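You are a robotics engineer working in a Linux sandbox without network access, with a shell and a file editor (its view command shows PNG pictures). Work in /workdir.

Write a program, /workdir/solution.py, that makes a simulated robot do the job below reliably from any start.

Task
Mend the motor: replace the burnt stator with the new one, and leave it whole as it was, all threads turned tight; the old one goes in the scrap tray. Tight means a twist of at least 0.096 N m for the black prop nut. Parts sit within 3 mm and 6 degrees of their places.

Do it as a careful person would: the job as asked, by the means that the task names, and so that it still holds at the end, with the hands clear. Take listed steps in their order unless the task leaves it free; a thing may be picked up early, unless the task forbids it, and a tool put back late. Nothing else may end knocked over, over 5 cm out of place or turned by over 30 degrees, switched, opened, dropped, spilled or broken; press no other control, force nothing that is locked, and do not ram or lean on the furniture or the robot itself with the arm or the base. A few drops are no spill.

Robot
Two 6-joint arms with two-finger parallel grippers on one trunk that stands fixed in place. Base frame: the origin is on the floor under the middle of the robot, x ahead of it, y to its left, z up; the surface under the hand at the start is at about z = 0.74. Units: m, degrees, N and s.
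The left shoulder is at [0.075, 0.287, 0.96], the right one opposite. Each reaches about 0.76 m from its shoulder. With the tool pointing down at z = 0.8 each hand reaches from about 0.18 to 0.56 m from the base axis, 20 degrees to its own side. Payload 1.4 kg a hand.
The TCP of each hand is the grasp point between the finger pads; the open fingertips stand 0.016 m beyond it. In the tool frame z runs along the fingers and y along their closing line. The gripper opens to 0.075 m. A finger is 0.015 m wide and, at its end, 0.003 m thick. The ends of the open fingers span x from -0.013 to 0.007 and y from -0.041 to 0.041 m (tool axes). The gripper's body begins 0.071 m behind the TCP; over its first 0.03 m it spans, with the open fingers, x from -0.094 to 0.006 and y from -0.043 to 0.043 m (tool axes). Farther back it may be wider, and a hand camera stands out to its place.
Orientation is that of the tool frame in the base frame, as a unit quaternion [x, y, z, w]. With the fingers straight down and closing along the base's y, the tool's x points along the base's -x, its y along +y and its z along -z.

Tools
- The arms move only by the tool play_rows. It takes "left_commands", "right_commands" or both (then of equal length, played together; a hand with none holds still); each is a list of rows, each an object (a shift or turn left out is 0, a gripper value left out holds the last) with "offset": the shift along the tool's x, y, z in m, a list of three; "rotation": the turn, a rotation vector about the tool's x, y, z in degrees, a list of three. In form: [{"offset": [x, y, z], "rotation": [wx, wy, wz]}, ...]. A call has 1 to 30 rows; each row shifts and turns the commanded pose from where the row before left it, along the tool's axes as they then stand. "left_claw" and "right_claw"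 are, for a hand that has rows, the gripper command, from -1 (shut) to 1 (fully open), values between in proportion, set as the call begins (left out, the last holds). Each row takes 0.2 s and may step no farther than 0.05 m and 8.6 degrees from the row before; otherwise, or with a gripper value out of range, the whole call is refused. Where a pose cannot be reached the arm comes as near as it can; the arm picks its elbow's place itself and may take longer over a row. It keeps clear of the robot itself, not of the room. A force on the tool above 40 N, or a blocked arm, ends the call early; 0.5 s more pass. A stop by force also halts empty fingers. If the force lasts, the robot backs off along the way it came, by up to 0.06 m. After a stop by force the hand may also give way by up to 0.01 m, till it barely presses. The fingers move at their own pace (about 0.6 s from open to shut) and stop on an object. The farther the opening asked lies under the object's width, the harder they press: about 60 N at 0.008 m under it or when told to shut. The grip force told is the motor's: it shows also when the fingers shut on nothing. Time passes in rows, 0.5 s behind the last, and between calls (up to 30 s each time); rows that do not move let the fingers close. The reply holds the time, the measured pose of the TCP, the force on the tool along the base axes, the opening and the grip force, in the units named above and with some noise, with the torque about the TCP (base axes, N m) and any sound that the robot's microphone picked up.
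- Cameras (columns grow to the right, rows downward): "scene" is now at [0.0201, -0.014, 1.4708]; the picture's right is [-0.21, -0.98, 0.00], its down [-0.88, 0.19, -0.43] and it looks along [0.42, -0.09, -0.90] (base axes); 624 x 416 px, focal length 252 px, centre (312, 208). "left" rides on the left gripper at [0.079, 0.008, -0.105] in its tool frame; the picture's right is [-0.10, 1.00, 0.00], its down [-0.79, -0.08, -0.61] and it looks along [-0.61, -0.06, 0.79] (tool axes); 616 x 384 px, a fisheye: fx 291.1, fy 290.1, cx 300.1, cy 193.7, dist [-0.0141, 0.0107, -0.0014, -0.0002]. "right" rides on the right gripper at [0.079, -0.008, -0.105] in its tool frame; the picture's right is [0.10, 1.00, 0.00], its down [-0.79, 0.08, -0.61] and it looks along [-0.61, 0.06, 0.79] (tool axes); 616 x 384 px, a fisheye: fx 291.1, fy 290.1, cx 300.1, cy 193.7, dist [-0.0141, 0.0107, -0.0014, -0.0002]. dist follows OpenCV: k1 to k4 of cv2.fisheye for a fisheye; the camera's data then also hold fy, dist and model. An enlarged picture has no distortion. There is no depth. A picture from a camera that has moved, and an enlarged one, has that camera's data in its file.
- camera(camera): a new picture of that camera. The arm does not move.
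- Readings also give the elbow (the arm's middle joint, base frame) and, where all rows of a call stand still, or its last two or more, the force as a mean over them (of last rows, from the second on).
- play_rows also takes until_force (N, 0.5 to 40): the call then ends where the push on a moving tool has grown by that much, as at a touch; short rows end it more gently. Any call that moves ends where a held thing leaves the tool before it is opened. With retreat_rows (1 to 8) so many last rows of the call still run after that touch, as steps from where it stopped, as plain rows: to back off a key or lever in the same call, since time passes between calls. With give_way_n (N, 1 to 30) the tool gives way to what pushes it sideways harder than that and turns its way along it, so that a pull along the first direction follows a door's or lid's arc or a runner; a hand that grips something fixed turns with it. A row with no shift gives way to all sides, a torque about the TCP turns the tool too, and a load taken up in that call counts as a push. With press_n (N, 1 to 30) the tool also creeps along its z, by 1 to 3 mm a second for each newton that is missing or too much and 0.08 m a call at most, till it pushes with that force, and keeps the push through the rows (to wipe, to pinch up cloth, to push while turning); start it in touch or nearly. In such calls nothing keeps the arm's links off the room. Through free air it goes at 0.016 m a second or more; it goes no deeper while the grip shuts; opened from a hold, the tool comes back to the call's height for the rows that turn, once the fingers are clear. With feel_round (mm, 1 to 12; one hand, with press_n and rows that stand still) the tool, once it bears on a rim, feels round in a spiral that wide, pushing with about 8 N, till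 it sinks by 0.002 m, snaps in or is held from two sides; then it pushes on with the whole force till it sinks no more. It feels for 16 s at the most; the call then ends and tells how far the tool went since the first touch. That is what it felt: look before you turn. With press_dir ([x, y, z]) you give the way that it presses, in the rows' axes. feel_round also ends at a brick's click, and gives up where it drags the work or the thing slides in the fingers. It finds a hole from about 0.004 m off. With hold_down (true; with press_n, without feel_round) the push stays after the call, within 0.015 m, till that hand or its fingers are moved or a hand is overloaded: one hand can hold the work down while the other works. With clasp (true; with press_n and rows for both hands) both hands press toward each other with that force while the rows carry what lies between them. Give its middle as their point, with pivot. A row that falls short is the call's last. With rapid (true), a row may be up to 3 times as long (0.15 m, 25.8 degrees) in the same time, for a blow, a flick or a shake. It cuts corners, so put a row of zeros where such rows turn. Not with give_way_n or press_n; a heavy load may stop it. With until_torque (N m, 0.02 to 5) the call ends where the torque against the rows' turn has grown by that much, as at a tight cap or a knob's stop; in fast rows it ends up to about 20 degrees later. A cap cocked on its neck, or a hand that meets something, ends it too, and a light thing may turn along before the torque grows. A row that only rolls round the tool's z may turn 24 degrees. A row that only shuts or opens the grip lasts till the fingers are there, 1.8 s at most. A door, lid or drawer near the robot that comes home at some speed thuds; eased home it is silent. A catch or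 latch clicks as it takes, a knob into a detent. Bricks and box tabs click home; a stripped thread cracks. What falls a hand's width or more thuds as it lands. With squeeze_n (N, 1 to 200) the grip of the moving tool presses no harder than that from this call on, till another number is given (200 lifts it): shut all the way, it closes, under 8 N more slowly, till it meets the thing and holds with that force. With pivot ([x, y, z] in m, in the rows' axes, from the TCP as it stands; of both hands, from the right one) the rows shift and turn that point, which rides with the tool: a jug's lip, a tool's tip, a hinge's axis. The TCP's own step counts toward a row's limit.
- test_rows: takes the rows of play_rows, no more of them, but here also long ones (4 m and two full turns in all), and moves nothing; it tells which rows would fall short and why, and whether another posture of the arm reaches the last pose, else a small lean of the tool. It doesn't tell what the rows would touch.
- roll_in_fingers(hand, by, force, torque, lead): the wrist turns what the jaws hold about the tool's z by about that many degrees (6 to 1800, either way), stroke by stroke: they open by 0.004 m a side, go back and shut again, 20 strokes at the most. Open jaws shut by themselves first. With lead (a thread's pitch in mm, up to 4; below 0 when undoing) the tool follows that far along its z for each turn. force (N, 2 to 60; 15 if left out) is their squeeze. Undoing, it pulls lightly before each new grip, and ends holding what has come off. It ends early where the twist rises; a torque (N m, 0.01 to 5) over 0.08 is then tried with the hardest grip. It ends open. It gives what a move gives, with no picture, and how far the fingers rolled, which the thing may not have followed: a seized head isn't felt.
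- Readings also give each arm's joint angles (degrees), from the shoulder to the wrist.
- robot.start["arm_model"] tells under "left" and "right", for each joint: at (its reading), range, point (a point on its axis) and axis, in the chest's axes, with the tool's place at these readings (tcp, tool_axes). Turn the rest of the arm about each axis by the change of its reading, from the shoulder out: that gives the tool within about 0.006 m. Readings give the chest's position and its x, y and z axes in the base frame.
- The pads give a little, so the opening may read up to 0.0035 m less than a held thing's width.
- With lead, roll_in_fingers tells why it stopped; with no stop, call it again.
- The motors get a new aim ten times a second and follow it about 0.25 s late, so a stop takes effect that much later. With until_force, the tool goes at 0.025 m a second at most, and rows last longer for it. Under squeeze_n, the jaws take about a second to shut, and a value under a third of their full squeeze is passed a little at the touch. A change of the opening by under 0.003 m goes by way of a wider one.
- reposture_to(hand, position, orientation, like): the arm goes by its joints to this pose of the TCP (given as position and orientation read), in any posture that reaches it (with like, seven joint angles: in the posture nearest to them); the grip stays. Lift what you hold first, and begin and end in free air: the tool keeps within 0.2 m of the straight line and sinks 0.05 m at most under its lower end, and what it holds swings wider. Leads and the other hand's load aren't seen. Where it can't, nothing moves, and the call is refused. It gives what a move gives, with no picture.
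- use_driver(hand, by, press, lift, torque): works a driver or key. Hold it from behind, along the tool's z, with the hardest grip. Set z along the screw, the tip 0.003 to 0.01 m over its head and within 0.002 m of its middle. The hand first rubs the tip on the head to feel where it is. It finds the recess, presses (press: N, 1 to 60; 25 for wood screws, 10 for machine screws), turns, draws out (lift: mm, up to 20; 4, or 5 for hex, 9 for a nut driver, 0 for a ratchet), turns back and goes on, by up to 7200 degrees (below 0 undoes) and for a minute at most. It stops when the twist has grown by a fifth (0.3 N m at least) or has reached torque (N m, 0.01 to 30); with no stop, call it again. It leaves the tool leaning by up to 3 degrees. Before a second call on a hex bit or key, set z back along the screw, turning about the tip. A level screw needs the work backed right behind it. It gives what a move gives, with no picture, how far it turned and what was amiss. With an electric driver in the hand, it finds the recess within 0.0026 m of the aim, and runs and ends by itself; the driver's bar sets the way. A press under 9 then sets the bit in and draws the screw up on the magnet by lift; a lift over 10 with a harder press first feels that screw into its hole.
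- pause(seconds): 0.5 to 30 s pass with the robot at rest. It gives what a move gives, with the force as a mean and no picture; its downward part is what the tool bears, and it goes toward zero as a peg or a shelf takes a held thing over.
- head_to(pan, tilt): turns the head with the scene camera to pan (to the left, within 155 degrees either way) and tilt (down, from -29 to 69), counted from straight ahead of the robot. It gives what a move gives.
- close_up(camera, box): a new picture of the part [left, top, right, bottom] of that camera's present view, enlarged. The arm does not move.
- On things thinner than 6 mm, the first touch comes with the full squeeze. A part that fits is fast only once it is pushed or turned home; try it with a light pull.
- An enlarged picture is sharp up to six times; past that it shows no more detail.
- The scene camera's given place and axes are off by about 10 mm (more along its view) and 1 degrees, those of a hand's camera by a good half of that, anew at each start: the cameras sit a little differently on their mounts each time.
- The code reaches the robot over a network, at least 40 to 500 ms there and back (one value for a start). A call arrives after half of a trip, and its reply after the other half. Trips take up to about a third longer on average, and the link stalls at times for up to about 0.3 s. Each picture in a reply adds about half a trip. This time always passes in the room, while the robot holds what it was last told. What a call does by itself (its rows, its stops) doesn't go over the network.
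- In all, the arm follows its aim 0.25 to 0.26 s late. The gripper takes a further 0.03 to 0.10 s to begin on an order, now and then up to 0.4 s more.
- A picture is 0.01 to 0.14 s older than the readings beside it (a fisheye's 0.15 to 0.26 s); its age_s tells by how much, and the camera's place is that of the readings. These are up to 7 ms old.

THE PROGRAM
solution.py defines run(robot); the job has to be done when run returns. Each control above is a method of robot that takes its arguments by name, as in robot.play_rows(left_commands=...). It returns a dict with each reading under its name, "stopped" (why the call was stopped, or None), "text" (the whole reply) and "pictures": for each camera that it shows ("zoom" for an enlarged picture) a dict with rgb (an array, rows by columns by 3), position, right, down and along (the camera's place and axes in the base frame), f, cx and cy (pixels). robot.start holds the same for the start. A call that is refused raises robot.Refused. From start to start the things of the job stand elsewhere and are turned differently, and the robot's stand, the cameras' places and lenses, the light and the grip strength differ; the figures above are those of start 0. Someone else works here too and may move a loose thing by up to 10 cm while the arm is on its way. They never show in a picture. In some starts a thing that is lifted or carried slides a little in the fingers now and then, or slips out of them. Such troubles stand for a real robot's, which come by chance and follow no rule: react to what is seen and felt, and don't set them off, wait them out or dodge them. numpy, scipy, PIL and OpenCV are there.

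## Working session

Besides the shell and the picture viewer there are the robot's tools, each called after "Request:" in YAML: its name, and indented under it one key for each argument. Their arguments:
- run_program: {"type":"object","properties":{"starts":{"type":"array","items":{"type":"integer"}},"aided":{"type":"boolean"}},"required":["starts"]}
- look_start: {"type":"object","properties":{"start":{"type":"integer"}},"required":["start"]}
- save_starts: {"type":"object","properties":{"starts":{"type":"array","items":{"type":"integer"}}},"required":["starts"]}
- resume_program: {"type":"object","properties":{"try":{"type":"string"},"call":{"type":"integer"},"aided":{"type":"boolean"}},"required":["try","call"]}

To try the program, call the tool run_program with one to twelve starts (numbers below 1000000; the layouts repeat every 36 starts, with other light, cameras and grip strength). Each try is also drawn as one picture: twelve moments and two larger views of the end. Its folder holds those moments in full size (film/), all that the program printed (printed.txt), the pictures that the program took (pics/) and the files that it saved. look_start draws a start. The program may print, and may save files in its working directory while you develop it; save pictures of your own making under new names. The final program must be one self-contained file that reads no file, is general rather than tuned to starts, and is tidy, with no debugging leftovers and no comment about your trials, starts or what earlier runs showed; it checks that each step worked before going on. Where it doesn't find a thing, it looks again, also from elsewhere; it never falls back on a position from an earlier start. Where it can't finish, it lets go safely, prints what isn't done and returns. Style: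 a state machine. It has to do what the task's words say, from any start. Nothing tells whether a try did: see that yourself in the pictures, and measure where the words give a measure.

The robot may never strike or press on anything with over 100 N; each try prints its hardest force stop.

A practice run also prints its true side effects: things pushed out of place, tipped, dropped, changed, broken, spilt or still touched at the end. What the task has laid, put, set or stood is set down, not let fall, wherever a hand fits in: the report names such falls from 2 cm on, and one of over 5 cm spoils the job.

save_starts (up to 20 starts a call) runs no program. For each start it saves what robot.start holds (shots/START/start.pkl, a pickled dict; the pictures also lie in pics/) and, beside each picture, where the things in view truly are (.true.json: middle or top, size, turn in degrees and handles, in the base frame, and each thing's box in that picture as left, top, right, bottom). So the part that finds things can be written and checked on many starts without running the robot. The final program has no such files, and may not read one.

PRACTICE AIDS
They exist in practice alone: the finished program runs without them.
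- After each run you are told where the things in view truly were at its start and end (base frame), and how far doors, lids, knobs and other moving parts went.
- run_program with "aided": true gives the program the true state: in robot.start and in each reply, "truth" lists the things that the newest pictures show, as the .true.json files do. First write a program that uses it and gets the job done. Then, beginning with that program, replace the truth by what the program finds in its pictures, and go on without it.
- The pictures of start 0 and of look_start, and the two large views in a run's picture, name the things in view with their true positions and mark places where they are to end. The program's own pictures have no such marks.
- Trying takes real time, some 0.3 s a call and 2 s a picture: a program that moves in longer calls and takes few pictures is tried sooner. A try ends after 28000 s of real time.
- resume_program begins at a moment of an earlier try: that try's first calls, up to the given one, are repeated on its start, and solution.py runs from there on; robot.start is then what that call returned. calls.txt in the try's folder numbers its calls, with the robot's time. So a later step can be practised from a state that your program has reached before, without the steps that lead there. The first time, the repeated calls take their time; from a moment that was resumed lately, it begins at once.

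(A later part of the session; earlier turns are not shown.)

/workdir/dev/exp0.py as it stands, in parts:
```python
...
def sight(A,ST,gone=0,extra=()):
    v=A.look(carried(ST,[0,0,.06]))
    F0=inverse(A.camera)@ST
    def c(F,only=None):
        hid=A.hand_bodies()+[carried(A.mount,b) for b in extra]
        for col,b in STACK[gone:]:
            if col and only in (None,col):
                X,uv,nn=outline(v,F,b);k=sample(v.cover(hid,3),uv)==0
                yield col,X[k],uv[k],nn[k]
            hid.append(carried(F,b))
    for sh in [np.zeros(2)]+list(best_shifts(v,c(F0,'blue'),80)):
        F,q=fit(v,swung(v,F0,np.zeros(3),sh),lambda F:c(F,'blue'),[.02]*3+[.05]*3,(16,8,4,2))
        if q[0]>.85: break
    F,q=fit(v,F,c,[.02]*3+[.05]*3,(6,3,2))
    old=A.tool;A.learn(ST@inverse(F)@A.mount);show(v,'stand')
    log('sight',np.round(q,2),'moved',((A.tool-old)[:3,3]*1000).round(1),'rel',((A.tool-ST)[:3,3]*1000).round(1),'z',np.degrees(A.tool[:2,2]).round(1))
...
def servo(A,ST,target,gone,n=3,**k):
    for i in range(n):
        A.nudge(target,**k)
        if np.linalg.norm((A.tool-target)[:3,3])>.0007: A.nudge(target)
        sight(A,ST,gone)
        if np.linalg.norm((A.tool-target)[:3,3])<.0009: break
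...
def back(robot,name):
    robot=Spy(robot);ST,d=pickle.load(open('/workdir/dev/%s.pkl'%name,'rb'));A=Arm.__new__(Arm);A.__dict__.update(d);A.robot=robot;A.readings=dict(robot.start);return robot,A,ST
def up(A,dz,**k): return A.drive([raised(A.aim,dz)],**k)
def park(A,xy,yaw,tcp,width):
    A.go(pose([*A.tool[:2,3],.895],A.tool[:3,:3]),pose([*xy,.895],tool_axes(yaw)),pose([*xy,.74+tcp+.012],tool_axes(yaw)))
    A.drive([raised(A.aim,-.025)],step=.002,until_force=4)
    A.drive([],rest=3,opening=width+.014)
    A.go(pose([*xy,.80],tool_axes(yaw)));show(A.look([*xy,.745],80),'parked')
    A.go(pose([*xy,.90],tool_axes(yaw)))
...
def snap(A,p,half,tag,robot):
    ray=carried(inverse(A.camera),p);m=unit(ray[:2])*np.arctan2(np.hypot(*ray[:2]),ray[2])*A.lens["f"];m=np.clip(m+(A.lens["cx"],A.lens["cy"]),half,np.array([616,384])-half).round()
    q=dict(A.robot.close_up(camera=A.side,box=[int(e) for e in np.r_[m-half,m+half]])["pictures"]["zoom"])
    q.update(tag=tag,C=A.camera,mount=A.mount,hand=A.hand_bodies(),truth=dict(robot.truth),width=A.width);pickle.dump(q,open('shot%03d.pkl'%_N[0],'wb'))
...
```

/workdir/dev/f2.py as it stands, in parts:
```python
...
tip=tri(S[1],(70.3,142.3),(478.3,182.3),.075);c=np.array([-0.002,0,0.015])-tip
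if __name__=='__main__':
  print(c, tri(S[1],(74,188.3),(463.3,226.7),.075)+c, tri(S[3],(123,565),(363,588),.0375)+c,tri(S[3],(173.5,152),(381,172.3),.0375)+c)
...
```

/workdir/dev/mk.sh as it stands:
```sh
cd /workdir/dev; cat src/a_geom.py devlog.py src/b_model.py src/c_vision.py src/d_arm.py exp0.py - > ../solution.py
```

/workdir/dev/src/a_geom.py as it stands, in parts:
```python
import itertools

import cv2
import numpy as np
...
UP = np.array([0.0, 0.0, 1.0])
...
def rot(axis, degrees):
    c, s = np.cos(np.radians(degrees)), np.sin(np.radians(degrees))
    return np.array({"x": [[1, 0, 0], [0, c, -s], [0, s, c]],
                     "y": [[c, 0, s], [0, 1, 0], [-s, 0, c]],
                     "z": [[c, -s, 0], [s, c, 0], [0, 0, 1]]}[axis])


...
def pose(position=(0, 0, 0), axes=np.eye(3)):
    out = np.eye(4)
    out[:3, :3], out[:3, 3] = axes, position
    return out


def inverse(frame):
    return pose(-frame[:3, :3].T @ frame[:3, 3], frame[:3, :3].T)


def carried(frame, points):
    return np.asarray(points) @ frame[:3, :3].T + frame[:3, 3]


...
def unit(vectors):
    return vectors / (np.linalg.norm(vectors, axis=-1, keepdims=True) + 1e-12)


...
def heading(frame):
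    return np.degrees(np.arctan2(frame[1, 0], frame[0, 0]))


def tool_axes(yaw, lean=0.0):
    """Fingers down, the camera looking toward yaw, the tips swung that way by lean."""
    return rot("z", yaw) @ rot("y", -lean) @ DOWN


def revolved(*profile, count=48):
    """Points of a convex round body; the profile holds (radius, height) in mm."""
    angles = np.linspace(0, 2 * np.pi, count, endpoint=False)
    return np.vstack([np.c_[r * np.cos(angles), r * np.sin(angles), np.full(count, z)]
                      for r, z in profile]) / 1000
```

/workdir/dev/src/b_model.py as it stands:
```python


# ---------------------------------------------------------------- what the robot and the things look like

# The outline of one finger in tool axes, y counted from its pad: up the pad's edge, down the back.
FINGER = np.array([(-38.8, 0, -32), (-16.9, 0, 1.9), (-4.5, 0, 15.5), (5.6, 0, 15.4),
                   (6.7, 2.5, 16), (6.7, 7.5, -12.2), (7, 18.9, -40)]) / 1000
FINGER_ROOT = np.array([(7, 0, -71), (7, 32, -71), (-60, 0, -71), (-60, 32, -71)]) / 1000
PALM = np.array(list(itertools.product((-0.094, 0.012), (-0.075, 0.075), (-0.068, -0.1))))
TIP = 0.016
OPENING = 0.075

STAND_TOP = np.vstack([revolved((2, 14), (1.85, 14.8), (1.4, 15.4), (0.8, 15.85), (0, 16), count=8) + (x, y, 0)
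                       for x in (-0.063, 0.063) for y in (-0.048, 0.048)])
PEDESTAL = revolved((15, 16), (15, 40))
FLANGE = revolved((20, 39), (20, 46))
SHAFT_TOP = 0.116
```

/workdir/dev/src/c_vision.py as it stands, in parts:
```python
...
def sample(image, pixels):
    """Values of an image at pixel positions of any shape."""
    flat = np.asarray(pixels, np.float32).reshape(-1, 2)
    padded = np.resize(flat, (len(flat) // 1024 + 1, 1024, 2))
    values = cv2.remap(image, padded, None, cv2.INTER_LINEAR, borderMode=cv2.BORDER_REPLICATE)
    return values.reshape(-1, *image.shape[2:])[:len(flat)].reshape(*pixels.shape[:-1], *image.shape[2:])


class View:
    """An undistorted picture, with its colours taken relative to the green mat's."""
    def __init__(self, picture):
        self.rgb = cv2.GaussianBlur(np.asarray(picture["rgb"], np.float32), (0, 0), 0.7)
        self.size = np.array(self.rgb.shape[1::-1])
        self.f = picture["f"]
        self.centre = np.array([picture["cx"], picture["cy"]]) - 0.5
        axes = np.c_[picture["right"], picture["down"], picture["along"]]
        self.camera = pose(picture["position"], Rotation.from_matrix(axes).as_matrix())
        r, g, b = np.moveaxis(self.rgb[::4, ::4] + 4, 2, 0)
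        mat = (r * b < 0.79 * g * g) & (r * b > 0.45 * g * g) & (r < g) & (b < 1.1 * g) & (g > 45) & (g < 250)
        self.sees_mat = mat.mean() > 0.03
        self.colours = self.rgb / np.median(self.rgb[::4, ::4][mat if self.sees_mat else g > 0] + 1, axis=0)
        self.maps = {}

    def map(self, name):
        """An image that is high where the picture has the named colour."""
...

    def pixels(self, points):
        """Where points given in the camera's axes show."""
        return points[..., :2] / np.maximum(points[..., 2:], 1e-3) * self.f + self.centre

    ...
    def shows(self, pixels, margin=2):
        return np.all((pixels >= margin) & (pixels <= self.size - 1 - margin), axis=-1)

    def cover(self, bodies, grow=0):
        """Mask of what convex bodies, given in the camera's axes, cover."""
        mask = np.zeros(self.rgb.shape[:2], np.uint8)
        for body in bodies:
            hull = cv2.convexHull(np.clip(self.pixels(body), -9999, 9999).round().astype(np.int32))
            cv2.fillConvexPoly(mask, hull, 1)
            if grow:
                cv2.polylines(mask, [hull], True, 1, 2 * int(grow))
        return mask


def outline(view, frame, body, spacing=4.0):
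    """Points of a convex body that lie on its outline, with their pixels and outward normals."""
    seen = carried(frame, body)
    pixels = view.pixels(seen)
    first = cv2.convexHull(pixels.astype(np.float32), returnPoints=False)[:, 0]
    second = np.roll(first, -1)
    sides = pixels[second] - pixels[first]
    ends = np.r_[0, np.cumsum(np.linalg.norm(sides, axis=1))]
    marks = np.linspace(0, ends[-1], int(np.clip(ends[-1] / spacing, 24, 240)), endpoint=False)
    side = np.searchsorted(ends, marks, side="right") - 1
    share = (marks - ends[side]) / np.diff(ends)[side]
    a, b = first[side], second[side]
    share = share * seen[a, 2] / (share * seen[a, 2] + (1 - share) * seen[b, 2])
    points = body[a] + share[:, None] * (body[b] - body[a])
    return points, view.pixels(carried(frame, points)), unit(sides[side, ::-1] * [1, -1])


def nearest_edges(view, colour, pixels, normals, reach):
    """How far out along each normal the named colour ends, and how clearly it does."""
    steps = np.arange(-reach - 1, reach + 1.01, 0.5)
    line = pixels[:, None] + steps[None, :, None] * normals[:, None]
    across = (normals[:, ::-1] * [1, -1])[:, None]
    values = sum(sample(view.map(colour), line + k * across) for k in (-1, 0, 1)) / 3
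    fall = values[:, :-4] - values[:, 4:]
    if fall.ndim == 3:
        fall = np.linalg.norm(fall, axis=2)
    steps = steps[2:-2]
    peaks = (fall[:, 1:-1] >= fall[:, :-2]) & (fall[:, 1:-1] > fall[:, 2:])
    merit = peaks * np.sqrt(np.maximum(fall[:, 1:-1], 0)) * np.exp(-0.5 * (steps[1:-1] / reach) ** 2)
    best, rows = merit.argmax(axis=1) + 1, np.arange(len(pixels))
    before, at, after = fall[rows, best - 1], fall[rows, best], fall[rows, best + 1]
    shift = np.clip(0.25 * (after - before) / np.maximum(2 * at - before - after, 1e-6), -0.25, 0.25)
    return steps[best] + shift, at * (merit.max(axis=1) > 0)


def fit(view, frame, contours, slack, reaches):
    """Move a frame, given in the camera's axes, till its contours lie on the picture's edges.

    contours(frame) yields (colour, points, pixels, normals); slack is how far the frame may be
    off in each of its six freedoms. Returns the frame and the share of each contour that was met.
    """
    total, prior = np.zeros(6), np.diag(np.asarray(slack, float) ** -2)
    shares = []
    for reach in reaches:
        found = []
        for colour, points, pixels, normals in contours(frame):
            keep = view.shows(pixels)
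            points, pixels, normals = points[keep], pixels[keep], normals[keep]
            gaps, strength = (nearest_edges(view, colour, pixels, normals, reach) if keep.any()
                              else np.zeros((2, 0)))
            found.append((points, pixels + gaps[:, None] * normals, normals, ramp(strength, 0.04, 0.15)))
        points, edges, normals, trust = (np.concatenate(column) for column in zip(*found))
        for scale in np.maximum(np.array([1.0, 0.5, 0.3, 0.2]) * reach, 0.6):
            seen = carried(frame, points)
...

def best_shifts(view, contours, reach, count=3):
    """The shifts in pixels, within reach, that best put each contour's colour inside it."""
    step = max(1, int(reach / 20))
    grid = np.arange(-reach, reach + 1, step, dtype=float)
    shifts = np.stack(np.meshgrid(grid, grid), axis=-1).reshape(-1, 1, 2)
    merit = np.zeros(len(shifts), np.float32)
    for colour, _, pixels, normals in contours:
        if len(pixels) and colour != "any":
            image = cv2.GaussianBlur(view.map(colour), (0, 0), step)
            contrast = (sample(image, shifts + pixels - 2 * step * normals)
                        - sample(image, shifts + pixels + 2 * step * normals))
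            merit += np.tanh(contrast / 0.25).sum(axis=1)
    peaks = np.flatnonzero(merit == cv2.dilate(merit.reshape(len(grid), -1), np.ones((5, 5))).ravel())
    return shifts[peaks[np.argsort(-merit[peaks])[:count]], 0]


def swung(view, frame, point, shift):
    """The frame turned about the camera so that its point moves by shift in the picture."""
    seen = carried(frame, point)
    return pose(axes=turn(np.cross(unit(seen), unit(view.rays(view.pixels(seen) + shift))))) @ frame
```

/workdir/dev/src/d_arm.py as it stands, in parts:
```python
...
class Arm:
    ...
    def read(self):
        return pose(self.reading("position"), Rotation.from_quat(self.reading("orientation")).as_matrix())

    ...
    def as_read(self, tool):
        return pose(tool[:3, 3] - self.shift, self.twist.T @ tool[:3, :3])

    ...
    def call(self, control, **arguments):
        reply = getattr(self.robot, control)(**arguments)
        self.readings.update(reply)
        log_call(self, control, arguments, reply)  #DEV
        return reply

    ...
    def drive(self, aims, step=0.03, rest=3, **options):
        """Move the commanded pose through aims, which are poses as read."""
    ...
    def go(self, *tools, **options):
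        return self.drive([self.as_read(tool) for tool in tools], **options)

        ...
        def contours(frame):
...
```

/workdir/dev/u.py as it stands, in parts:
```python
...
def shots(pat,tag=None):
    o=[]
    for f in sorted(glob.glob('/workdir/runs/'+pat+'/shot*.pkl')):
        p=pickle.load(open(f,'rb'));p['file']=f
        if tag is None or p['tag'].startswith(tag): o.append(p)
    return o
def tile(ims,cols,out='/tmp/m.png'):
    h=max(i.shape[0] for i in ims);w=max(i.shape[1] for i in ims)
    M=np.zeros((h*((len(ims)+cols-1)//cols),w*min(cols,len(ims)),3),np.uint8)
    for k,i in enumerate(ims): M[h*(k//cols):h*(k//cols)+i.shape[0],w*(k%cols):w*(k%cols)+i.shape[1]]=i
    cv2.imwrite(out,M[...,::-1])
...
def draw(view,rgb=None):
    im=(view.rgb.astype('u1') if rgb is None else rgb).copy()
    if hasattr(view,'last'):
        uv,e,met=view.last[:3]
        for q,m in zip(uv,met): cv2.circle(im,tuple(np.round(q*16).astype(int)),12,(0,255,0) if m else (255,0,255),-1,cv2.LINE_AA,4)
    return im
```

```bash
cd /workdir; grep -E "stop|heard" runs/016_start13/printed.txt | sed 's/play r.* p \[/[/' | cut -c1-330;  grep -A14 "^\[29[0-4]\].*TRUTH" runs/016_start13/printed.txt | sed 's/play r.* p \[/[/' | cut -c1-150 | head -8;  grep -E "^ .1[56][0-9]" runs/016_start13/printed.txt | sed 's/play r.* p \[/[/' | cut -c1-150
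```

```text
 .272 [ 413.4 -203.   860.3] lag [16.9 -6.1  9.7] [-2.6 -4.3  0.3] F [0.3, -0.4, -0.6] Tz -0.02 w 0.0 40.5 stopped in row 13 (right hand): the held thing left the tool; the commanded pose is now the measured one
 .298 [ 400.  -198.9  863.2] lag [-4.2  0.6  4. ] [-0.3  1.  -0.1] F [-0.4, 0.4, 7.3] Tz -0.01 w 16.9 53.6 heard: snap
 .150 [ 403.7 -200.3  859.5] lag [1.8 0.4 0.9] [-0.1 -0.7 -0.1] F [-1.3, 0.3, 0.4] Tz -0.04 w 23.8 26.5 
 .151 [ 399.1 -197.8  857.5] lag [ 2.6 -0.9  1.6] [-0.3 -0.8  1.4] F [-0.8, -1.9, 2.7] Tz -0.01 w 23.8 27.0 
 .152 [ 399.  -197.1  856.7] lag [ 2.5 -0.2  0.8] [-0.3 -0.7  0.8] F [-0.1, -0.1, 0.5] Tz -0.02 w 35.6 0.1 
 .153 [ 403.3 -200.5  859.4] lag [1.4 0.2 1.1] [-0.3 -0.8 -0.2] F [-1.1, -0.3, 0.1] Tz -0.03 w 35.6 0.0 
 .154 [ 403.1 -200.1  859.1] lag [1.2 0.6 0.8] [-0.2 -0.7 -0.2] F [-1.7, 0.9, 0.6] Tz -0.01 w 23.0 26.6 
 .155 [ 399.1 -197.7  858.1] lag [ 2.6 -0.8  2.4] [-0.1 -0.9  1.3] F [-0.8, -1.2, 3.3] Tz 0.04 w 22.9 32.0 
 .156 [ 398.7 -196.4  857. ] lag [2.2 0.5 1.3] [ 0.1 -0.7  0.7] F [-1.2, -1.1, 0.1] Tz 0.04 w 35.8 0.1 
 .157 [ 403.8 -200.3  858.7] lag [1.9 0.4 0.6] [-0.2 -0.8 -0.3] F [-3.0, -0.4, -0.4] Tz -0.03 w 35.8 0.0 
 .158 [ 403.5 -199.9  858.7] lag [1.6 0.8 0.6] [-0.2 -0.5 -0.1] F [-1.6, -0.2, 0.6] Tz -0.03 w 22.9 25.8 
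 .159 [ 399.3 -197.7  857.9] lag [ 2.8 -0.8  2.4] [-0.3 -0.9  1.7] F [0.0, -1.9, 2.0] Tz 0.05 w 22.9 25.7 
 .160 [ 397.7 -198.   856.7] lag [ 1.2 -1.1  1.2] [-0.3 -0.7  1. ] F [1.3, -0.1, 0.2] Tz 0.01 w 35.8 0.0 
 .161 [ 404.  -200.3  859.8] lag [2.1 0.4 1.9] [-0.3 -0.8 -0.2] F [-1.9, -0.4, -0.5] Tz 0.01 w 35.8 0.0 
 .162 [ 403.4 -199.8  859.7] lag [1.5 0.9 1.8] [-0.2 -0.5 -0. ] F [0.5, 1.1, 1.9] Tz -0.03 w 23.0 26.3 
 .163 [ 399.3 -197.5  858.3] lag [ 2.8 -0.6  3.1] [-0.3 -1.3  1.6] F [-0.7, -1.1, 4.9] Tz 0.06 w 22.9 31.8 
 .164 [ 398.9 -197.6  857. ] lag [ 2.4 -0.7  1.8] [-0.3 -0.8  1. ] F [-1.2, -0.6, -0.3] Tz -0.02 w 35.8 0.0 
 .165 [ 403.8 -200.8  859.2] lag [ 1.9 -0.1  1.5] [-0.3 -0.9 -0.1] F [-2.6, -0.3, -0.3] Tz -0.03 w 35.8 0.1 
 .166 [ 403.5 -200.   859.5] lag [1.6 0.7 1.8] [-0.1 -0.5 -0. ] F [-1.9, -0.3, 1.1] Tz -0.05 w 22.9 26.0 
 .167 [ 399.3 -197.6  858.6] lag [ 2.8 -0.7  3.6] [-0.2 -1.   1.5] F [-1.9, -1.5, 5.0] Tz 0.02 w 22.9 26.1 
 .168 [ 398.9 -196.4  857.6] lag [2.4 0.5 2.6] [ 0.  -0.9  1. ] F [-1.5, -0.3, 0.8] Tz 0.05 w 35.8 0.1 
 .169 [ 403.6 -200.   859.7] lag [1.7 0.7 2.2] [-0.4 -0.8 -0.1] F [-1.4, -0.5, -0.7] Tz 0.03 w 35.8 0.1 
```

```bash
cd /workdir; sh dev/mk.sh <<'E'
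def run(robot):
    p=lambda r:(np.array(r['right_position'])*1000,Rotation.from_quat(r['right_orientation']))
    last=p(robot.play_rows(right_commands=[{'offset':[0,0,.01],'rotation':[0,0,3]}]+[{'offset':[0,0,0]}]*3))
    for row in ({'offset':[0,0,.00004]},{'offset':[0,0,.00014]},{'rotation':[0,0,.04]},{'rotation':[0,0,.14]},{'offset':[0,0,.00004],'rotation':[0,0,.044]}):
        for i in range(5): robot.play_rows(right_commands=[row]*30)
        now=p(robot.play_rows(right_commands=[{'offset':[0,0,0]}]*3))
        print(row,now[0]-last[0],np.degrees((last[1].inv()*now[1]).as_rotvec()));last=now
    for i in range(10):
        robot.play_rows(right_commands=[{'offset':[.02,0,0],'rotation':[0,0,8]},{'rotation':[0,0,-8]},{'offset':[-.02,0,0]}])
    now=p(robot.play_rows(right_commands=[{'offset':[0,0,0]}]*3))
    print(now[0]-last[0],np.degrees((last[1].inv()*now[1]).as_rotvec()))
E
```

```text
(no output)
```

Request:
run_program:
  starts: [13]
  aided: true

```text
start 13: the program ran to its end; ended at 186 s after 42 calls; force stops 0; side effects: none; picture: runs/017_start13/film.png
truly, at the start (base frame, m): motor test stand middle [0.399, -0.198, 0.798], turned -95.0 degrees; stator middle [0.345, 0.002, 0.748], turned -134.0 degrees; motor bell middle [0.399, -0.198, 0.805], turned -95.0 degrees; long propeller middle [0.399, -0.198, 0.821], turned -5.0 degrees; orange collar middle [0.399, -0.198, 0.83], turned -95.0 degrees; black prop nut middle [0.399, -0.198, 0.841], turned -95.0 degrees; red spinner middle [0.399, -0.198, 0.858], turned -95.0 degrees; burnt stator middle [0.399, -0.198, 0.794], turned -95.0 degrees; scrap top [0.479, -0.022, 0.744], turned 94.0 degrees; red motor arm middle [0.34, -0.47, 0.76], turned -45.0 degrees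; silver motor arm middle [0.296, -0.514, 0.76], turned -45.0 degrees; silver motor arm middle [0.252, -0.557, 0.76], turned -45.0 degrees; blue flight controller middle [0.439, -0.577, 0.744], turned -135.0 degrees; red motor arm middle [0.208, -0.601, 0.76], turned -45.0 degrees; scrap tray middle [0.479, -0.022, 0.752], turned 94.0 degrees; motor leaflet middle [0.702, -0.248, 0.873], turned -130.0 degrees
truly, at the end (base frame, m): motor test stand middle [0.399, -0.198, 0.798], turned -95.0 degrees; stator middle [0.345, 0.002, 0.748], turned -134.0 degrees; motor bell middle [0.399, -0.198, 0.805], turned -95.0 degrees; long propeller middle [0.399, -0.198, 0.821], turned -5.0 degrees; orange collar middle [0.399, -0.198, 0.83], turned -95.0 degrees; black prop nut middle [0.399, -0.198, 0.841], turned -95.0 degrees; red spinner middle [0.399, -0.198, 0.858], turned -95.0 degrees; burnt stator middle [0.399, -0.198, 0.794], turned -95.0 degrees; scrap top [0.479, -0.022, 0.744], turned 94.0 degrees; red motor arm middle [0.34, -0.47, 0.76], turned -45.0 degrees; silver motor arm middle [0.296, -0.514, 0.76], turned -45.0 degrees; silver motor arm middle [0.252, -0.557, 0.76], turned -45.0 degrees; blue flight controller middle [0.439, -0.577, 0.744], turned -135.0 degrees; red motor arm middle [0.208, -0.601, 0.76], turned -45.0 degrees; scrap tray middle [0.479, -0.022, 0.752], turned 94.0 degrees; green canopy middle [0.389, -0.641, 0.75], turned -135.0 degrees
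{'offset': [0, 0, 4e-05]} [-0.2  0.  -0.3] [0. 0. 0.]
{'offset': [0, 0, 0.00014]} [ -0.6  -0.3 -14.9] [0.0019 0.1141 0.115 ]
{'rotation': [0, 0, 0.04]} [ 0.1  0.3 -0.9] [ 0.1117 -0.1395  5.7331]
{'rotation': [0, 0, 0.14]} [1.3 0.3 0.4] [-0.112  -0.1728 20.9185]
{'offset': [0, 0, 4e-05], 'rotation': [0, 0, 0.044]} [ 0.2 -0.5  0.1] [0.0334 0.0838 6.2036]
[-0.4  0.4 -0.4] [-0.0688 -0.2236  1.1954]
```

```bash
cd /workdir/dev; cat > src/b_model.py <<'E'


# ---------------------------------------------------------------- what the robot and the things look like

TABLE = 0.74
OPENING = 0.075
PAD = pose((0, 0, 0.01))

# The outline of one finger in tool axes, y counted from its pad: up the pad's edge, down the back.
FINGER = np.array([(-38.8, 0, -32), (-16.9, 0, 1.9), (-4.5, 0, 15.5), (5.6, 0, 15.4),
                   (6.7, 2.5, 16), (6.7, 7.5, -12.2), (7, 18.9, -40)]) / 1000
FINGER_ROOT = box((-60, 7), (0, 32), (-71,))
PALM = box((-94, 12), (-75, 75), (-68, -100))

# A convex piece of a thing. Its outline shows in the named colour; a solid one hides those after it.
Piece = namedtuple("Piece", "colour body solid", defaults=[True])


def rim(radius, height, colour="any"):
    return Piece(colour, revolved((radius, height)), False)


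def around(count, body):
    return [body @ rot("z", 360 * k / count) for k in range(count)]


def placed(frame, pieces):
    return [piece._replace(body=carried(frame, piece.body)) for piece in pieces]


BLADE = np.array([(r, side * y, 5 + side * z) for side in (1, -1) for r, y, z in (
    (10, 6, 3), (30, 10, 3), (50, 12.5, 3), (80, 10, 2), (100, 7, 1), (115, 3, 0.5))]) / 1000
SPINNER = [Piece("red", revolved((9, 0), (9, 9), (6.9, 15), (1.6, 20)))]
NUT = [Piece("dark", revolved((11.6, 3), (11.6, 12)))]
COLLAR = [rim(3.4, 9), rim(9, 9), Piece("orange", revolved((9.5, 0), (9.5, 8.5), (9, 9)))]
PROPELLER = [rim(3.3, 10), Piece("any", revolved((10.5, 10))),
             *(Piece("any", blade) for blade in around(2, BLADE)), Piece(None, revolved((11, 0), (11, 10)))]
BELL = [rim(3.3, 22), rim(7, 22), Piece(None, revolved((7, 12), (7, 22))),
        *(Piece("any", spoke) for spoke in around(6, box((6, 21), (-1.8, 1.8), (12, 16)))),
        rim(18, 12), Piece("any", revolved((21, 0), (21, 12)))]
STATOR = [rim(7.3, 16), rim(9.5, 16), Piece("any", np.vstack(around(12, box((17.5,), (-3.8, 3.8), (0, 16)))))]

BASE = [Piece(None, revolved((20, 39), (20, 46))), Piece(None, revolved((15, 16), (15, 40))),
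        Piece("blue", np.vstack([revolved((2, 14), (1.85, 14.8), (1.4, 15.4), (0.8, 15.85), (0, 16), count=8) + corner
                                 for corner in box((-63, 63), (-48, 48), (0,))]))]
SHAFT_TOP = 0.116
E
python3 - <<'E'
s=open('src/a_geom.py').read()
s=s.replace("import itertools\n","import itertools\nfrom collections import namedtuple\n")
s+='''

def box(xs, ys, zs):
    """Corners of a box whose bounds are given in mm."""
    return np.array(list(itertools.product(xs, ys, zs))) / 1000
'''
open('src/a_geom.py','w').write(s)
s=open('src/c_vision.py').read()
a=s.index("    def cover(");b=s.index("def outline(")
s=s[:a]+'''    def cover(self, bodies, grow=0, mask=None):
        """Mask of what convex bodies, given in the camera's axes, cover."""
        mask = np.zeros(self.rgb.shape[:2], np.uint8) if mask is None else mask
        for body in bodies:
            hull = cv2.convexHull(np.clip(self.pixels(body), -9999, 9999).round().astype(np.int32))
            cv2.fillConvexPoly(mask, hull, 1)
            if grow:
                cv2.polylines(mask, [hull], True, 1, 2 * grow)
        return mask


'''+s[b:]
a=s.index("def nearest_edges(")
s=s[:a]+'''def contours(view, frame, pieces):
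    """What shows of each piece's outline: its colour, points, pixels and normals."""
    hidden = view.hidden.copy()
    for colour, body, solid in pieces:
        if colour:
            points, pixels, normals = outline(view, frame, body)
            keep = sample(hidden, pixels) == 0
            yield colour, points[keep], pixels[keep], normals[keep]
        if solid:
            view.cover([carried(frame, body)], 2, hidden)


'''+s[a:]
s=s.replace("        self.maps = {}\n","        self.maps = {}\n        self.hidden = self.cover([])\n")
s=s.replace("def fit(view, frame, contours, slack","def fit(view, frame, drawing, slack").replace("contours(frame) yields","drawing(frame) yields").replace("in contours(frame):","in drawing(frame):")
a=s.index("def best_shifts(");b=s.index("def swung(")
s=s[:a]+'''def best_shifts(view, drawn, reach, count=3):
    """The shifts in pixels, within reach, that best lay drawn contours on edges, each with its merit."""
    step = max(1, round(reach / 18))
    grid = np.arange(-reach, reach + 1, step, dtype=np.float32)
    shifts = np.stack(np.meshgrid(grid, grid), axis=-1).reshape(-1, 1, 2)
    merit = np.zeros(len(shifts), np.float32)
    for colour, _, pixels, normals in drawn:
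        if len(pixels):
            spots, normals = shifts + pixels[::2].astype(np.float32), normals[::2].astype(np.float32)
            dx, dy = (np.atleast_3d(sample(image, spots)) for image in view.slopes(colour, step))
            fall = -dx * normals[:, :1] - dy * normals[:, 1:]
            fall = np.linalg.norm(fall, axis=2) if colour == "any" else fall[..., 0]
            askew = np.linalg.norm(dx * normals[:, 1:] - dy * normals[:, :1], axis=2)
            merit += (np.tanh(np.maximum(fall - 1.5 * askew, 0) / 0.1) * view.shows(spots)).sum(axis=1)
    peaks = np.flatnonzero(merit == cv2.dilate(merit.reshape(len(grid), -1), np.ones((5, 5))).ravel())
    return [(merit[k], shifts[k, 0]) for k in peaks[np.argsort(-merit[peaks])[:count]]]


'''+s[b:]
s=s.replace("    def pixels(self, points):",'''    def slopes(self, name, scale):
        """How a colour's map changes to the right and downward, over about scale pixels."""
        if (name, scale) not in self.maps:
            smooth = cv2.GaussianBlur(self.map(name), (0, 0), 0.8 * scale)
            self.maps[name, scale] = [2.5 * scale * np.gradient(smooth, axis=axis) for axis in (1, 0)]
        return self.maps[name, scale]

    def pixels(self, points):''')
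open('src/c_vision.py','w').write(s)
E
cat > v1.py <<'E'
from u import *
import time
for f in 'a_geom b_model c_vision'.split(): exec(open('/workdir/dev/src/%s.py'%f).read())
M={'stator':(STATOR,30,.016),'motor bell':(BELL,60,.022),'long propeller':(PROPELLER,0,.01),'orange collar':(COLLAR,0,.009),'black prop nut':(NUT,0,.012),'red spinner':(SPINNER,0,.02)}
ims=[]
for s in [s for s in shots('012*') if s['tag'].split(' ',1)[1] in list(M)[:3]]+shots('014*')+shots('016*'):
    kind,n=s['tag'].split(' ',1)
    if kind=='over':continue
    P,per,h=M[n];t=s['truth'][n];t0=time.time()
    v=View(s);v.hidden=v.cover(s['hand'],4)
    F0=inverse(s['C'])@pose([*t['centre'][:2],t['centre'][2]-h/2],rot('z',t['yaw']+(90 if 'prope' in n else 0)))
    c=[]
    for yaw in (np.arange(0,per,7.5) if per else [0]):
        F=F0@pose(axes=rot('z',yaw))
        c+=[(m,yaw,swung(v,F,np.zeros(3),sh)) for m,sh in best_shifts(v,contours(v,F,P),(.012 if kind=='table' else .03)*v.f/F[2,3])]
    c.sort(key=lambda e:-e[0]);R=[]
    for m,yaw,F in c[:3]:
        F,q=fit(v,F,lambda F:contours(v,F,P),[.01]*3+[.04,.04,.1],(14,8,5,3,2));R.append((np.mean(q),F,q,v.last))
    _,F,q,v.last=max(R,key=lambda e:e[0])
    W=s['C']@F
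    print(s['tag'],np.round(q,2),'gap',[round(np.median(g)*F[2,3]/v.f*1000,2) for g in np.split(v.last[4],v.last[3])],(W[:3,3]*1000).round(1),np.degrees(W[:2,2]).round(1),round(heading(W)-t['yaw']),round(time.time()-t0,2))
    ims.append(cv2.resize(draw(v),None,fx=.75,fy=.75,interpolation=cv2.INTER_AREA))
tile(ims,4)
E
rm -f /tmp/m.png; python3 v1.py | sed 's/np.float64//g'
```

```text
table stator [1.   0.57 0.34] gap [(-0.01), (-0.01), (-0.04)] [352.9   1.  739.9] [-1.7 -0.7] 26 0.22
held stator [0.31 0.72 0.24] gap [(-0.02), (-0.02), (-0.06)] [ 402.1 -196.6  859.7] [-2.7 -1.3] 0 0.28
table motor bell [0.24 0.18 0.57 0.62 0.39 0.38 0.67 0.45 0.89 0.34] gap [(-0.1), (-0.17), (0.02), (-0.02), (0.09), (-0.18), (0.08), (0.03), (0.0), (-0.13)] [ 286.3 -300.4  737.5] [-2.2  0.2] 0 0.5
held motor bell [0.11 0.38 0.41 0.59 0.25 0.   0.28 0.08 0.38 0.3 ] gap [(-0.01), (0.02), (-0.01), (0.03), (-0.01), (-0.04), (0.0), (-0.04), (-0.05), (-0.03)] [ 402.7 -197.3  848.9] [-4.8 -2. ] -1 0.71
table long propeller [0.5  0.84 0.55 0.28] gap [(-0.14), (-0.01), (-0.01), (-0.03)] [ 506.6 -213.6  742.4] [-0.5  0.6] 91 0.1
held long propeller [0.35 0.88 0.59 0.08] gap [(0.01), (-0.0), (-0.01), (-0.05)] [ 377.7 -201.9  869.8] [9.2 0.4] 91 0.12
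table orange collar [0.59 0.44 0.9 ] gap [(-0.13), (0.08), (-0.05)] [ 261.3 -219.6  737. ] [-2.1 -0.8] 0 0.09
held orange collar [0.39 0.61 0.7 ] gap [(0.04), (0.0), (-0.09)] [ 400.6 -197.   857.2] [-4.2 -2.7] 0 0.11
table black prop nut [0.73] gap [(-0.02)] [ 267.4 -161.1  739.3] [ 0.4 -0.7] 1 0.03
held black prop nut [0.76] gap [(-0.01)] [ 400.  -195.7  858.7] [-0.2  0.4] 1 0.04
table red spinner [1.] gap [(0.0)] [ 299.1 -101.6  740.7] [ 0.  -1.4] 1 0.03
held red spinner [0.93] gap [(0.0)] [ 403.3 -198.3  859.4] [-0.2  0. ] 1 0.04
```

View /tmp/m.png

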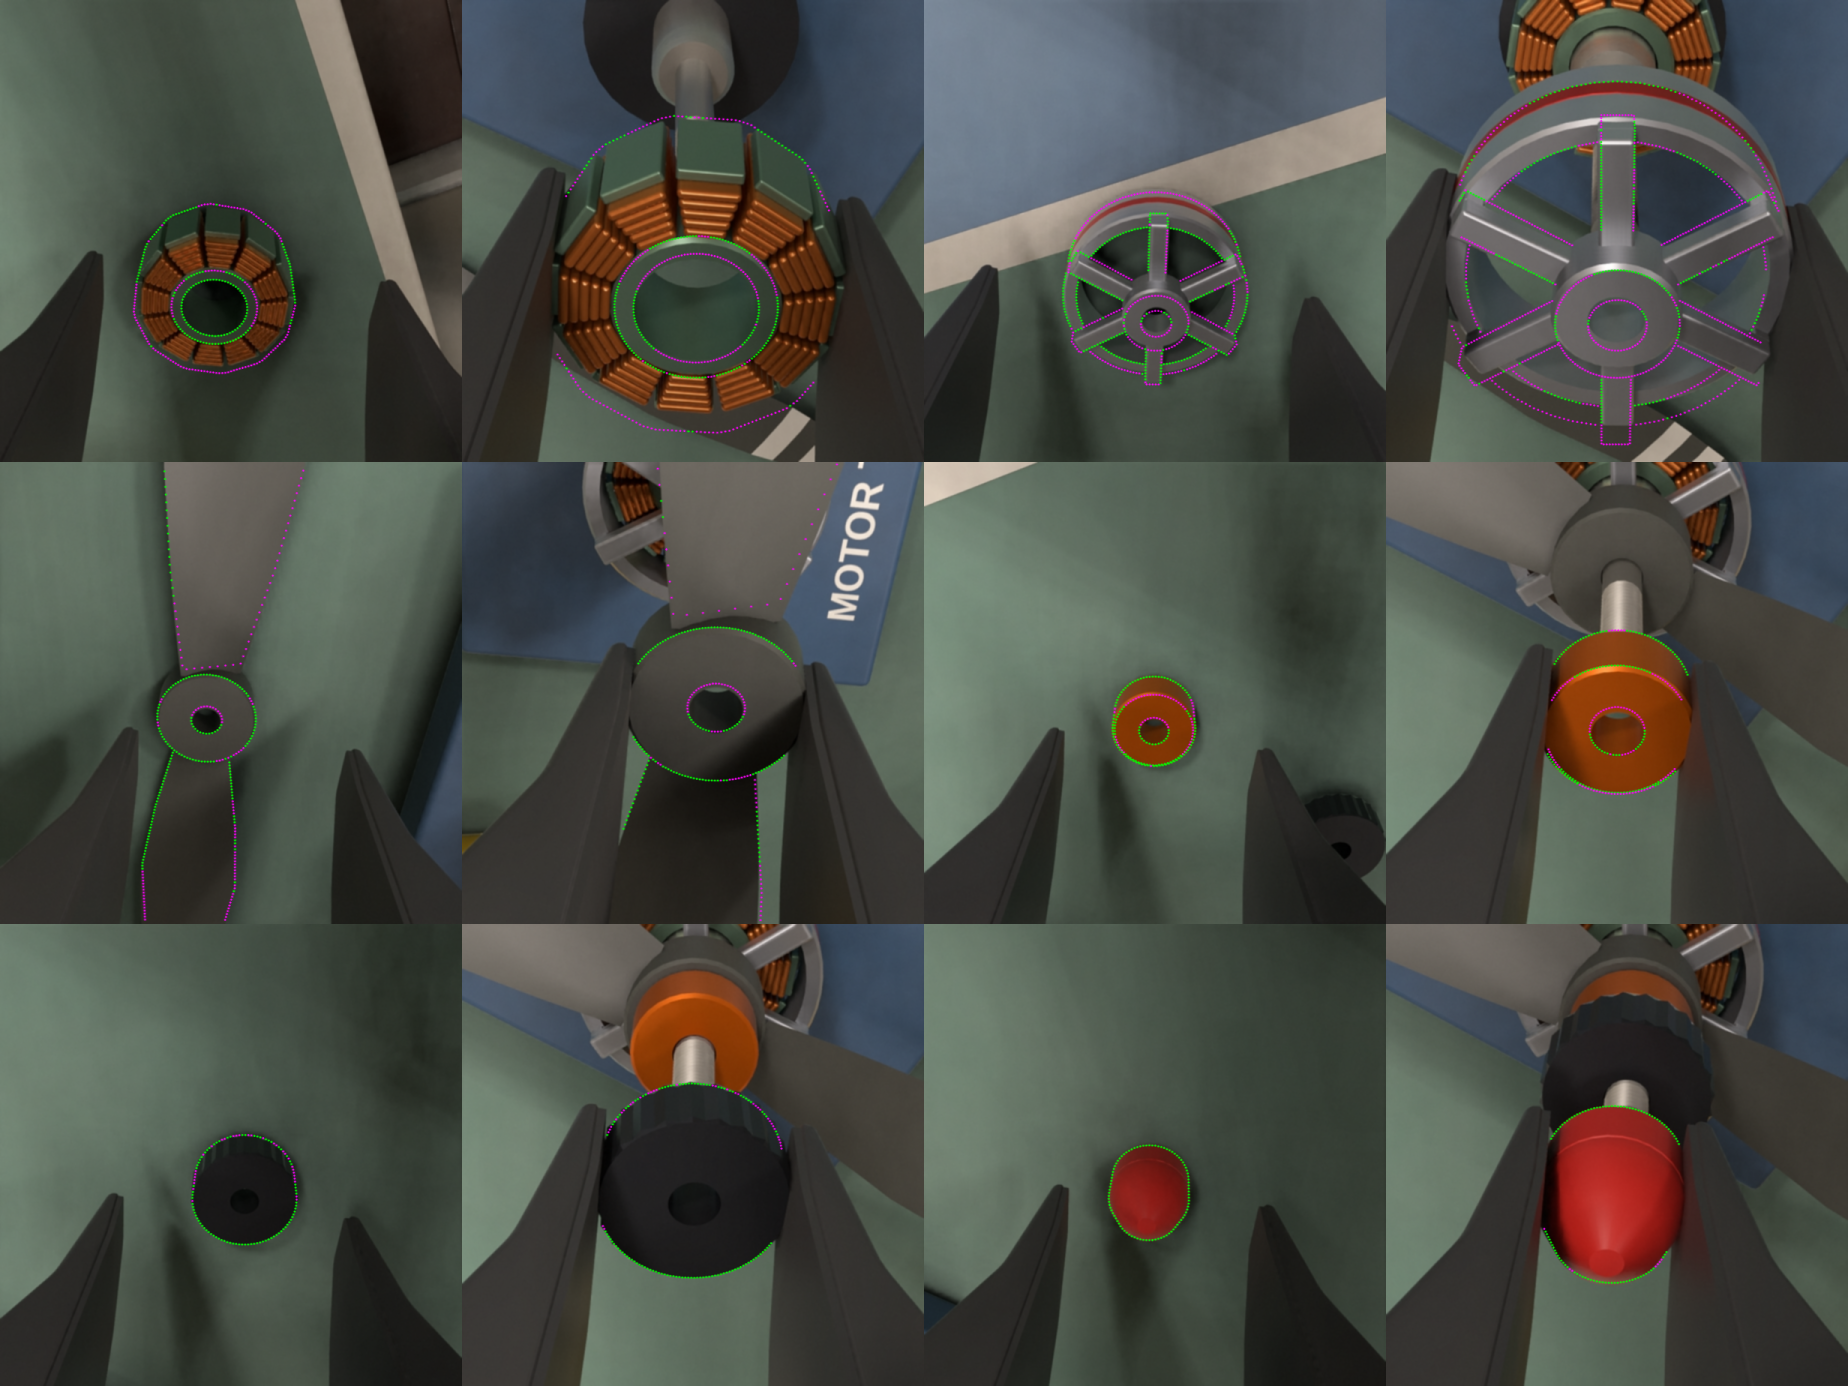

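```bash
cd /workdir; python3 - <<'E'
s=open('dev/exp0.py').read()
s=s.replace("list(best_shifts(v,c(F0,'blue'),80))","[s for _,s in best_shifts(v,c(F0,'blue'),80)]")
open('dev/exp0.py','w').write(s)
E
sh dev/mk.sh <<'E'
def run(robot):
    global log_call
    log_call=lambda *a:None
    robot,A,ST=back(robot,'k5');A.aim=A.read
    at=lambda z,yaw=20,lean=0:pose(ST[:3,3]+[0,0,z],tool_axes(yaw,lean))
    def absolute(T):
        T=A.as_read(T);A.aim=T;A.call('reposture_to',hand='right',position=T[:3,3].tolist(),orientation=Rotation.from_matrix(T[:3,:3]).as_quat().tolist());A.drive([],rest=2)
    def views(n,gone,z,half):
        for dz,yaw,lean in ((.075,20,0),(.035,-5,25),(.03,-5,42),(.075,85,-30),(.045,60,0)):
            A.go(at(.15,yaw,lean),opening=.075);A.go(at(z+dz,yaw,lean));sight(A,ST,gone);snap(A,ST[:3,3]+[0,0,z],half,n,robot)
            if gone==3: snap(A,ST[:3,3]+[0,0,z],190,'wide',robot)
            A.go(at(.15,yaw,lean))
    absolute(at(.15,20));sight(A,ST,3)
    views('prop',3,.081,40)
    A.go(at(.14,85),opening=.05);sight(A,ST,3);servo(A,ST,at(.094,85),3,2);A.drive([],rest=6,opening=0);up(A,.055,step=.004)
    park(A,[.50,-.21],85,.0175,.022);absolute(at(.15,20));sight(A,ST,4)
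    views('bell',4,.066,55)
    A.go(at(.135),opening=.062);sight(A,ST,4);servo(A,ST,at(.0725),4,2);A.drive([],rest=6,opening=0);up(A,.075,step=.004)
    park(A,[.28,-.28],20,.0185,.042);absolute(at(.15,20));sight(A,ST,5)
    views('stator',5,.062,60)
E
```

```text
(no output)
```

Request:
resume_program:
  try: "012_start13"
  call: 298
  aided: true

```text
start 13: the program crashed; ended at 645 s after 0 calls; force stops 0; side effects: mr burnt was dropped, not set down; picture: runs/018_start13/film.png
truly, at the start (base frame, m): motor test stand middle [0.399, -0.198, 0.798], turned -95.0 degrees; stator middle [0.345, 0.002, 0.748], turned -134.0 degrees; motor bell middle [0.399, -0.198, 0.805], turned -95.0 degrees; long propeller middle [0.399, -0.198, 0.821], turned -5.0 degrees; orange collar middle [0.399, -0.198, 0.83], turned -95.0 degrees; black prop nut middle [0.399, -0.198, 0.841], turned -95.0 degrees; red spinner middle [0.399, -0.198, 0.858], turned -95.0 degrees; burnt stator middle [0.399, -0.198, 0.794], turned -95.0 degrees; scrap top [0.479, -0.022, 0.744], turned 94.0 degrees; red motor arm middle [0.34, -0.47, 0.76], turned -45.0 degrees; silver motor arm middle [0.296, -0.514, 0.76], turned -45.0 degrees; silver motor arm middle [0.252, -0.557, 0.76], turned -45.0 degrees; blue flight controller middle [0.439, -0.577, 0.744], turned -135.0 degrees; red motor arm middle [0.208, -0.601, 0.76], turned -45.0 degrees; scrap tray middle [0.479, -0.022, 0.752], turned 94.0 degrees; motor leaflet middle [0.702, -0.248, 0.873], turned -130.0 degrees
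truly, at the end (base frame, m): motor test stand middle [0.399, -0.198, 0.798], turned -95.0 degrees; stator middle [0.399, -0.198, 0.794], turned -133.0 degrees; motor bell middle [0.399, -0.198, 0.805], turned -93.0 degrees; long propeller middle [0.399, -0.198, 0.821], turned -6.0 degrees; orange collar middle [0.259, -0.22, 0.744], turned -98.0 degrees; black prop nut middle [0.268, -0.164, 0.746], turned 28.0 degrees; red spinner middle [0.297, -0.101, 0.75], turned -95.0 degrees; burnt stator middle [0.643, -0.055, 0.748], turned -109.0 degrees; scrap top [0.479, -0.022, 0.744], turned 94.0 degrees; scrap tray middle [0.479, -0.022, 0.752], turned 94.0 degrees; motor leaflet middle [0.702, -0.248, 0.873], turned -130.0 degrees; red motor arm middle [0.34, -0.47, 0.76], turned -45.0 degrees; silver motor arm middle [0.296, -0.514, 0.76], turned -45.0 degrees; blue flight controller middle [0.439, -0.577, 0.744], turned -135.0 degrees; silver motor arm middle [0.252, -0.557, 0.76], turned -45.0 degrees
Traceback (most recent call last):
  File "solution.py", line 479, in <module>
    STACK=[('red',SP),('dark',NUT),('orange',COL),(None,PROP),('any',BELL),(None,FLANGE),('blue',STAND_TOP)]
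                                                                                 ^^^^^^
NameError: name 'FLANGE' is not defined
```

```bash
cd /workdir/dev; cat > v2.py <<'E'
from u import *
for f in 'a_geom b_model c_vision'.split(): exec(open('/workdir/dev/src/%s.py'%f).read())
ST=pose([.399,-.198,.74],rot('z',-95))
def section(s,z0,z1,R=24,k=12):
    v=View(s);d=unit((ST[:3,3]-s['C'][:3,3])*[1,1,0]);side=np.cross(d,UP)
    r,z=np.meshgrid(np.arange(-R,R,1/k),np.arange(z1,z0,-1/k))
    P=ST[:3,3]+(r[...,None]*side+z[...,None]*UP)/1000
    im=sample(s['rgb'],v.pixels(carried(inverse(s['C']),P))).copy();im=(255*(im/255)**.7).astype('u1')
    for zz in range(z0+2,z1,2): im[(z1-zz)*k,::6]=(255,255,0);cv2.putText(im,str(zz),(0,(z1-zz)*k),0,.35,(255,255,0))
    for rr in range(-20,21,5): im[::6,(rr+R)*k]=(255,255,0)
    return im
if __name__=='__main__':
  ims=[]
  for n,z in(('prop',62),('bell',44),('stator',38)): ims.append(section(shots('018*',n)[2],z,z+38))
  for n in('wide','bell','stator'): ims.append(shots('018*',n)[3]['rgb'])
  tile(ims,3)
E
rm -f /tmp/m.png; python3 v2.py
```

```text
Traceback (most recent call last):
  File "/workdir/dev/v2.py", line 14, in <module>
    for n,z in(('prop',62),('bell',44),('stator',38)): ims.append(section(shots('018*',n)[2],z,z+38))
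                                                                          ~~~~~~~~~~~~~~~^^^
IndexError: list index out of range
```

View /tmp/m.png

```text
The path /tmp/m.png does not exist. Please provide a valid path.
```

```bash
cd /workdir; sed -i "s/(None,FLANGE),('blue',STAND_TOP)/(None,BASE[0].body),('blue',BASE[2].body)/" solution.py dev/exp0.py; sed -i 's/018/019/g' dev/v2.py; python3 -c "import solution"
```

```text
(no output)
```

Request:
resume_program:
  try: "012_start13"
  call: 298
  aided: true

```text
start 13: the program ran to its end; ended at 789 s after 118 calls; force stops 0; side effects: mr burnt was dropped, not set down; picture: runs/019_start13/film.png
truly, at the start (base frame, m): motor test stand middle [0.399, -0.198, 0.798], turned -95.0 degrees; stator middle [0.345, 0.002, 0.748], turned -134.0 degrees; motor bell middle [0.399, -0.198, 0.805], turned -95.0 degrees; long propeller middle [0.399, -0.198, 0.821], turned -5.0 degrees; orange collar middle [0.399, -0.198, 0.83], turned -95.0 degrees; black prop nut middle [0.399, -0.198, 0.841], turned -95.0 degrees; red spinner middle [0.399, -0.198, 0.858], turned -95.0 degrees; burnt stator middle [0.399, -0.198, 0.794], turned -95.0 degrees; scrap top [0.479, -0.022, 0.744], turned 94.0 degrees; red motor arm middle [0.34, -0.47, 0.76], turned -45.0 degrees; silver motor arm middle [0.296, -0.514, 0.76], turned -45.0 degrees; silver motor arm middle [0.252, -0.557, 0.76], turned -45.0 degrees; blue flight controller middle [0.439, -0.577, 0.744], turned -135.0 degrees; red motor arm middle [0.208, -0.601, 0.76], turned -45.0 degrees; scrap tray middle [0.479, -0.022, 0.752], turned 94.0 degrees; motor leaflet middle [0.702, -0.248, 0.873], turned -130.0 degrees
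truly, at the end (base frame, m): motor test stand middle [0.399, -0.198, 0.798], turned -95.0 degrees; stator middle [0.399, -0.198, 0.794], turned -133.0 degrees; motor bell middle [0.279, -0.281, 0.751], turned -93.0 degrees; long propeller middle [0.498, -0.21, 0.745], turned -5.0 degrees; orange collar middle [0.259, -0.22, 0.744], turned -98.0 degrees; black prop nut middle [0.268, -0.164, 0.746], turned 28.0 degrees; red spinner middle [0.297, -0.101, 0.75], turned -95.0 degrees; burnt stator middle [0.643, -0.055, 0.748], turned -109.0 degrees; scrap top [0.479, -0.022, 0.744], turned 94.0 degrees; scrap tray middle [0.479, -0.022, 0.752], turned 94.0 degrees; motor leaflet middle [0.702, -0.248, 0.873], turned -130.0 degrees; red motor arm middle [0.34, -0.47, 0.76], turned -45.0 degrees; silver motor arm middle [0.296, -0.514, 0.76], turned -45.0 degrees; blue flight controller middle [0.439, -0.577, 0.744], turned -135.0 degrees; silver motor arm middle [0.252, -0.557, 0.76], turned -45.0 degrees
[3] sight [0.97 1.  ] moved [ 2.7  2.5 -0.8] rel [  4.4   1.3 150.2] z [0.3 0. ]
[6] sight [1.   0.98] moved [-0.1  0.3 -0.8] rel [  0.2   0.  152.8] z [-0.  -0.1]
[12] sight [0.98 0.9 ] moved [ 0.8 -1.5  2.5] rel [ -1.   -0.7 119. ] z [22.9 -0. ]
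[18] sight [0.82 1.  ] moved [-2.   0.1  1.1] rel [ -4.6  -0.2 111.8] z [38.2 -2.8]
[24] sight [1. 1.] moved [ 0.3  1.7 -2.3] rel [ -0.    2.4 151.6] z [ -0.3 -29.7]
[30] sight [0.83 1.  ] moved [-1.2 -0.5  0.6] rel [ -1.8  -1.9 127.5] z [-1.8 -1.1]
[35] sight [0.84 1.  ] moved [-0.3 -1.8 -0.2] rel [ -2.2  -4.  138.8] z [-0.7 -0.4]
[38] sight [0.89 1.  ] moved [ 0.1 -1.   0.9] rel [-0.7 -1.  94. ] z [0.1 0.1]
[41] sight [0.93 1.  ] moved [ 0.1  0.6 -0.3] rel [ 2.5  2.6 92.4] z [0.1 0. ]
[52] sight [0.88 0.99] moved [ 1.1  2.  -2.3] rel [  0.2   1.1 146.4] z [-1.   0.4]
[55] sight [0.87 0.98] moved [0.  0.7 0.7] rel [ -1.9   0.6 141.8] z [-0.4  0.5]
[60] sight [0.26 1.  ] moved [-0.8 -1.2  1.9] rel [ -3.7  -0.9 103.6] z [24.3 -0.8]
[65] sight [0.71 1.  ] moved [ 0.9 -0.6  1.3] rel [-2.6  0.4 97.1] z [37.5 -2.1]
[70] sight [1. 1.] moved [ 0.5  1.  -1.7] rel [ -1.9   1.  141.3] z [ -0.6 -29.7]
[75] sight [0.73 0.98] moved [-1.4  0.6 -0.3] rel [ -2.3  -2.1 112.3] z [-1.8 -1.5]
[79] sight [0.89 0.98] moved [ 0.8  0.4 -1. ] rel [  0.4  -1.6 135. ] z [-0.2  0.1]
[82] sight [0.7 1. ] moved [ 0.4 -0.6  0.3] rel [ 0.3 -0.4 72. ] z [-0.4  0. ]
[93] sight [0.99] moved [-0.2  1.6 -0.4] rel [  1.5   2.  150. ] z [0.9 0.2]
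[96] sight [0.98] moved [-0.4 -0.   0.3] rel [ -1.6   0.  139.7] z [ 0.1 -0.1]
[101] sight [0.97] moved [-0.7 -1.6  1.3] rel [-2.6 -2.3 99. ] z [23.8 -0.6]
[106] sight [1.] moved [-0.2 -1.1  1.1] rel [-2.2 -0.2 92.8] z [37.6 -2.3]
[111] sight [1.] moved [ 1.3  2.4 -1.3] rel [ -0.7   2.9 137. ] z [ -0.8 -29.9]
[116] sight [0.98] moved [-0.9 -2.2  0. ] rel [ -2.   -3.4 109. ] z [-1.8 -1.2]
```

```bash
cd /workdir/dev; rm -f /tmp/m.png; python3 v2.py
```

```text
(no output)
```

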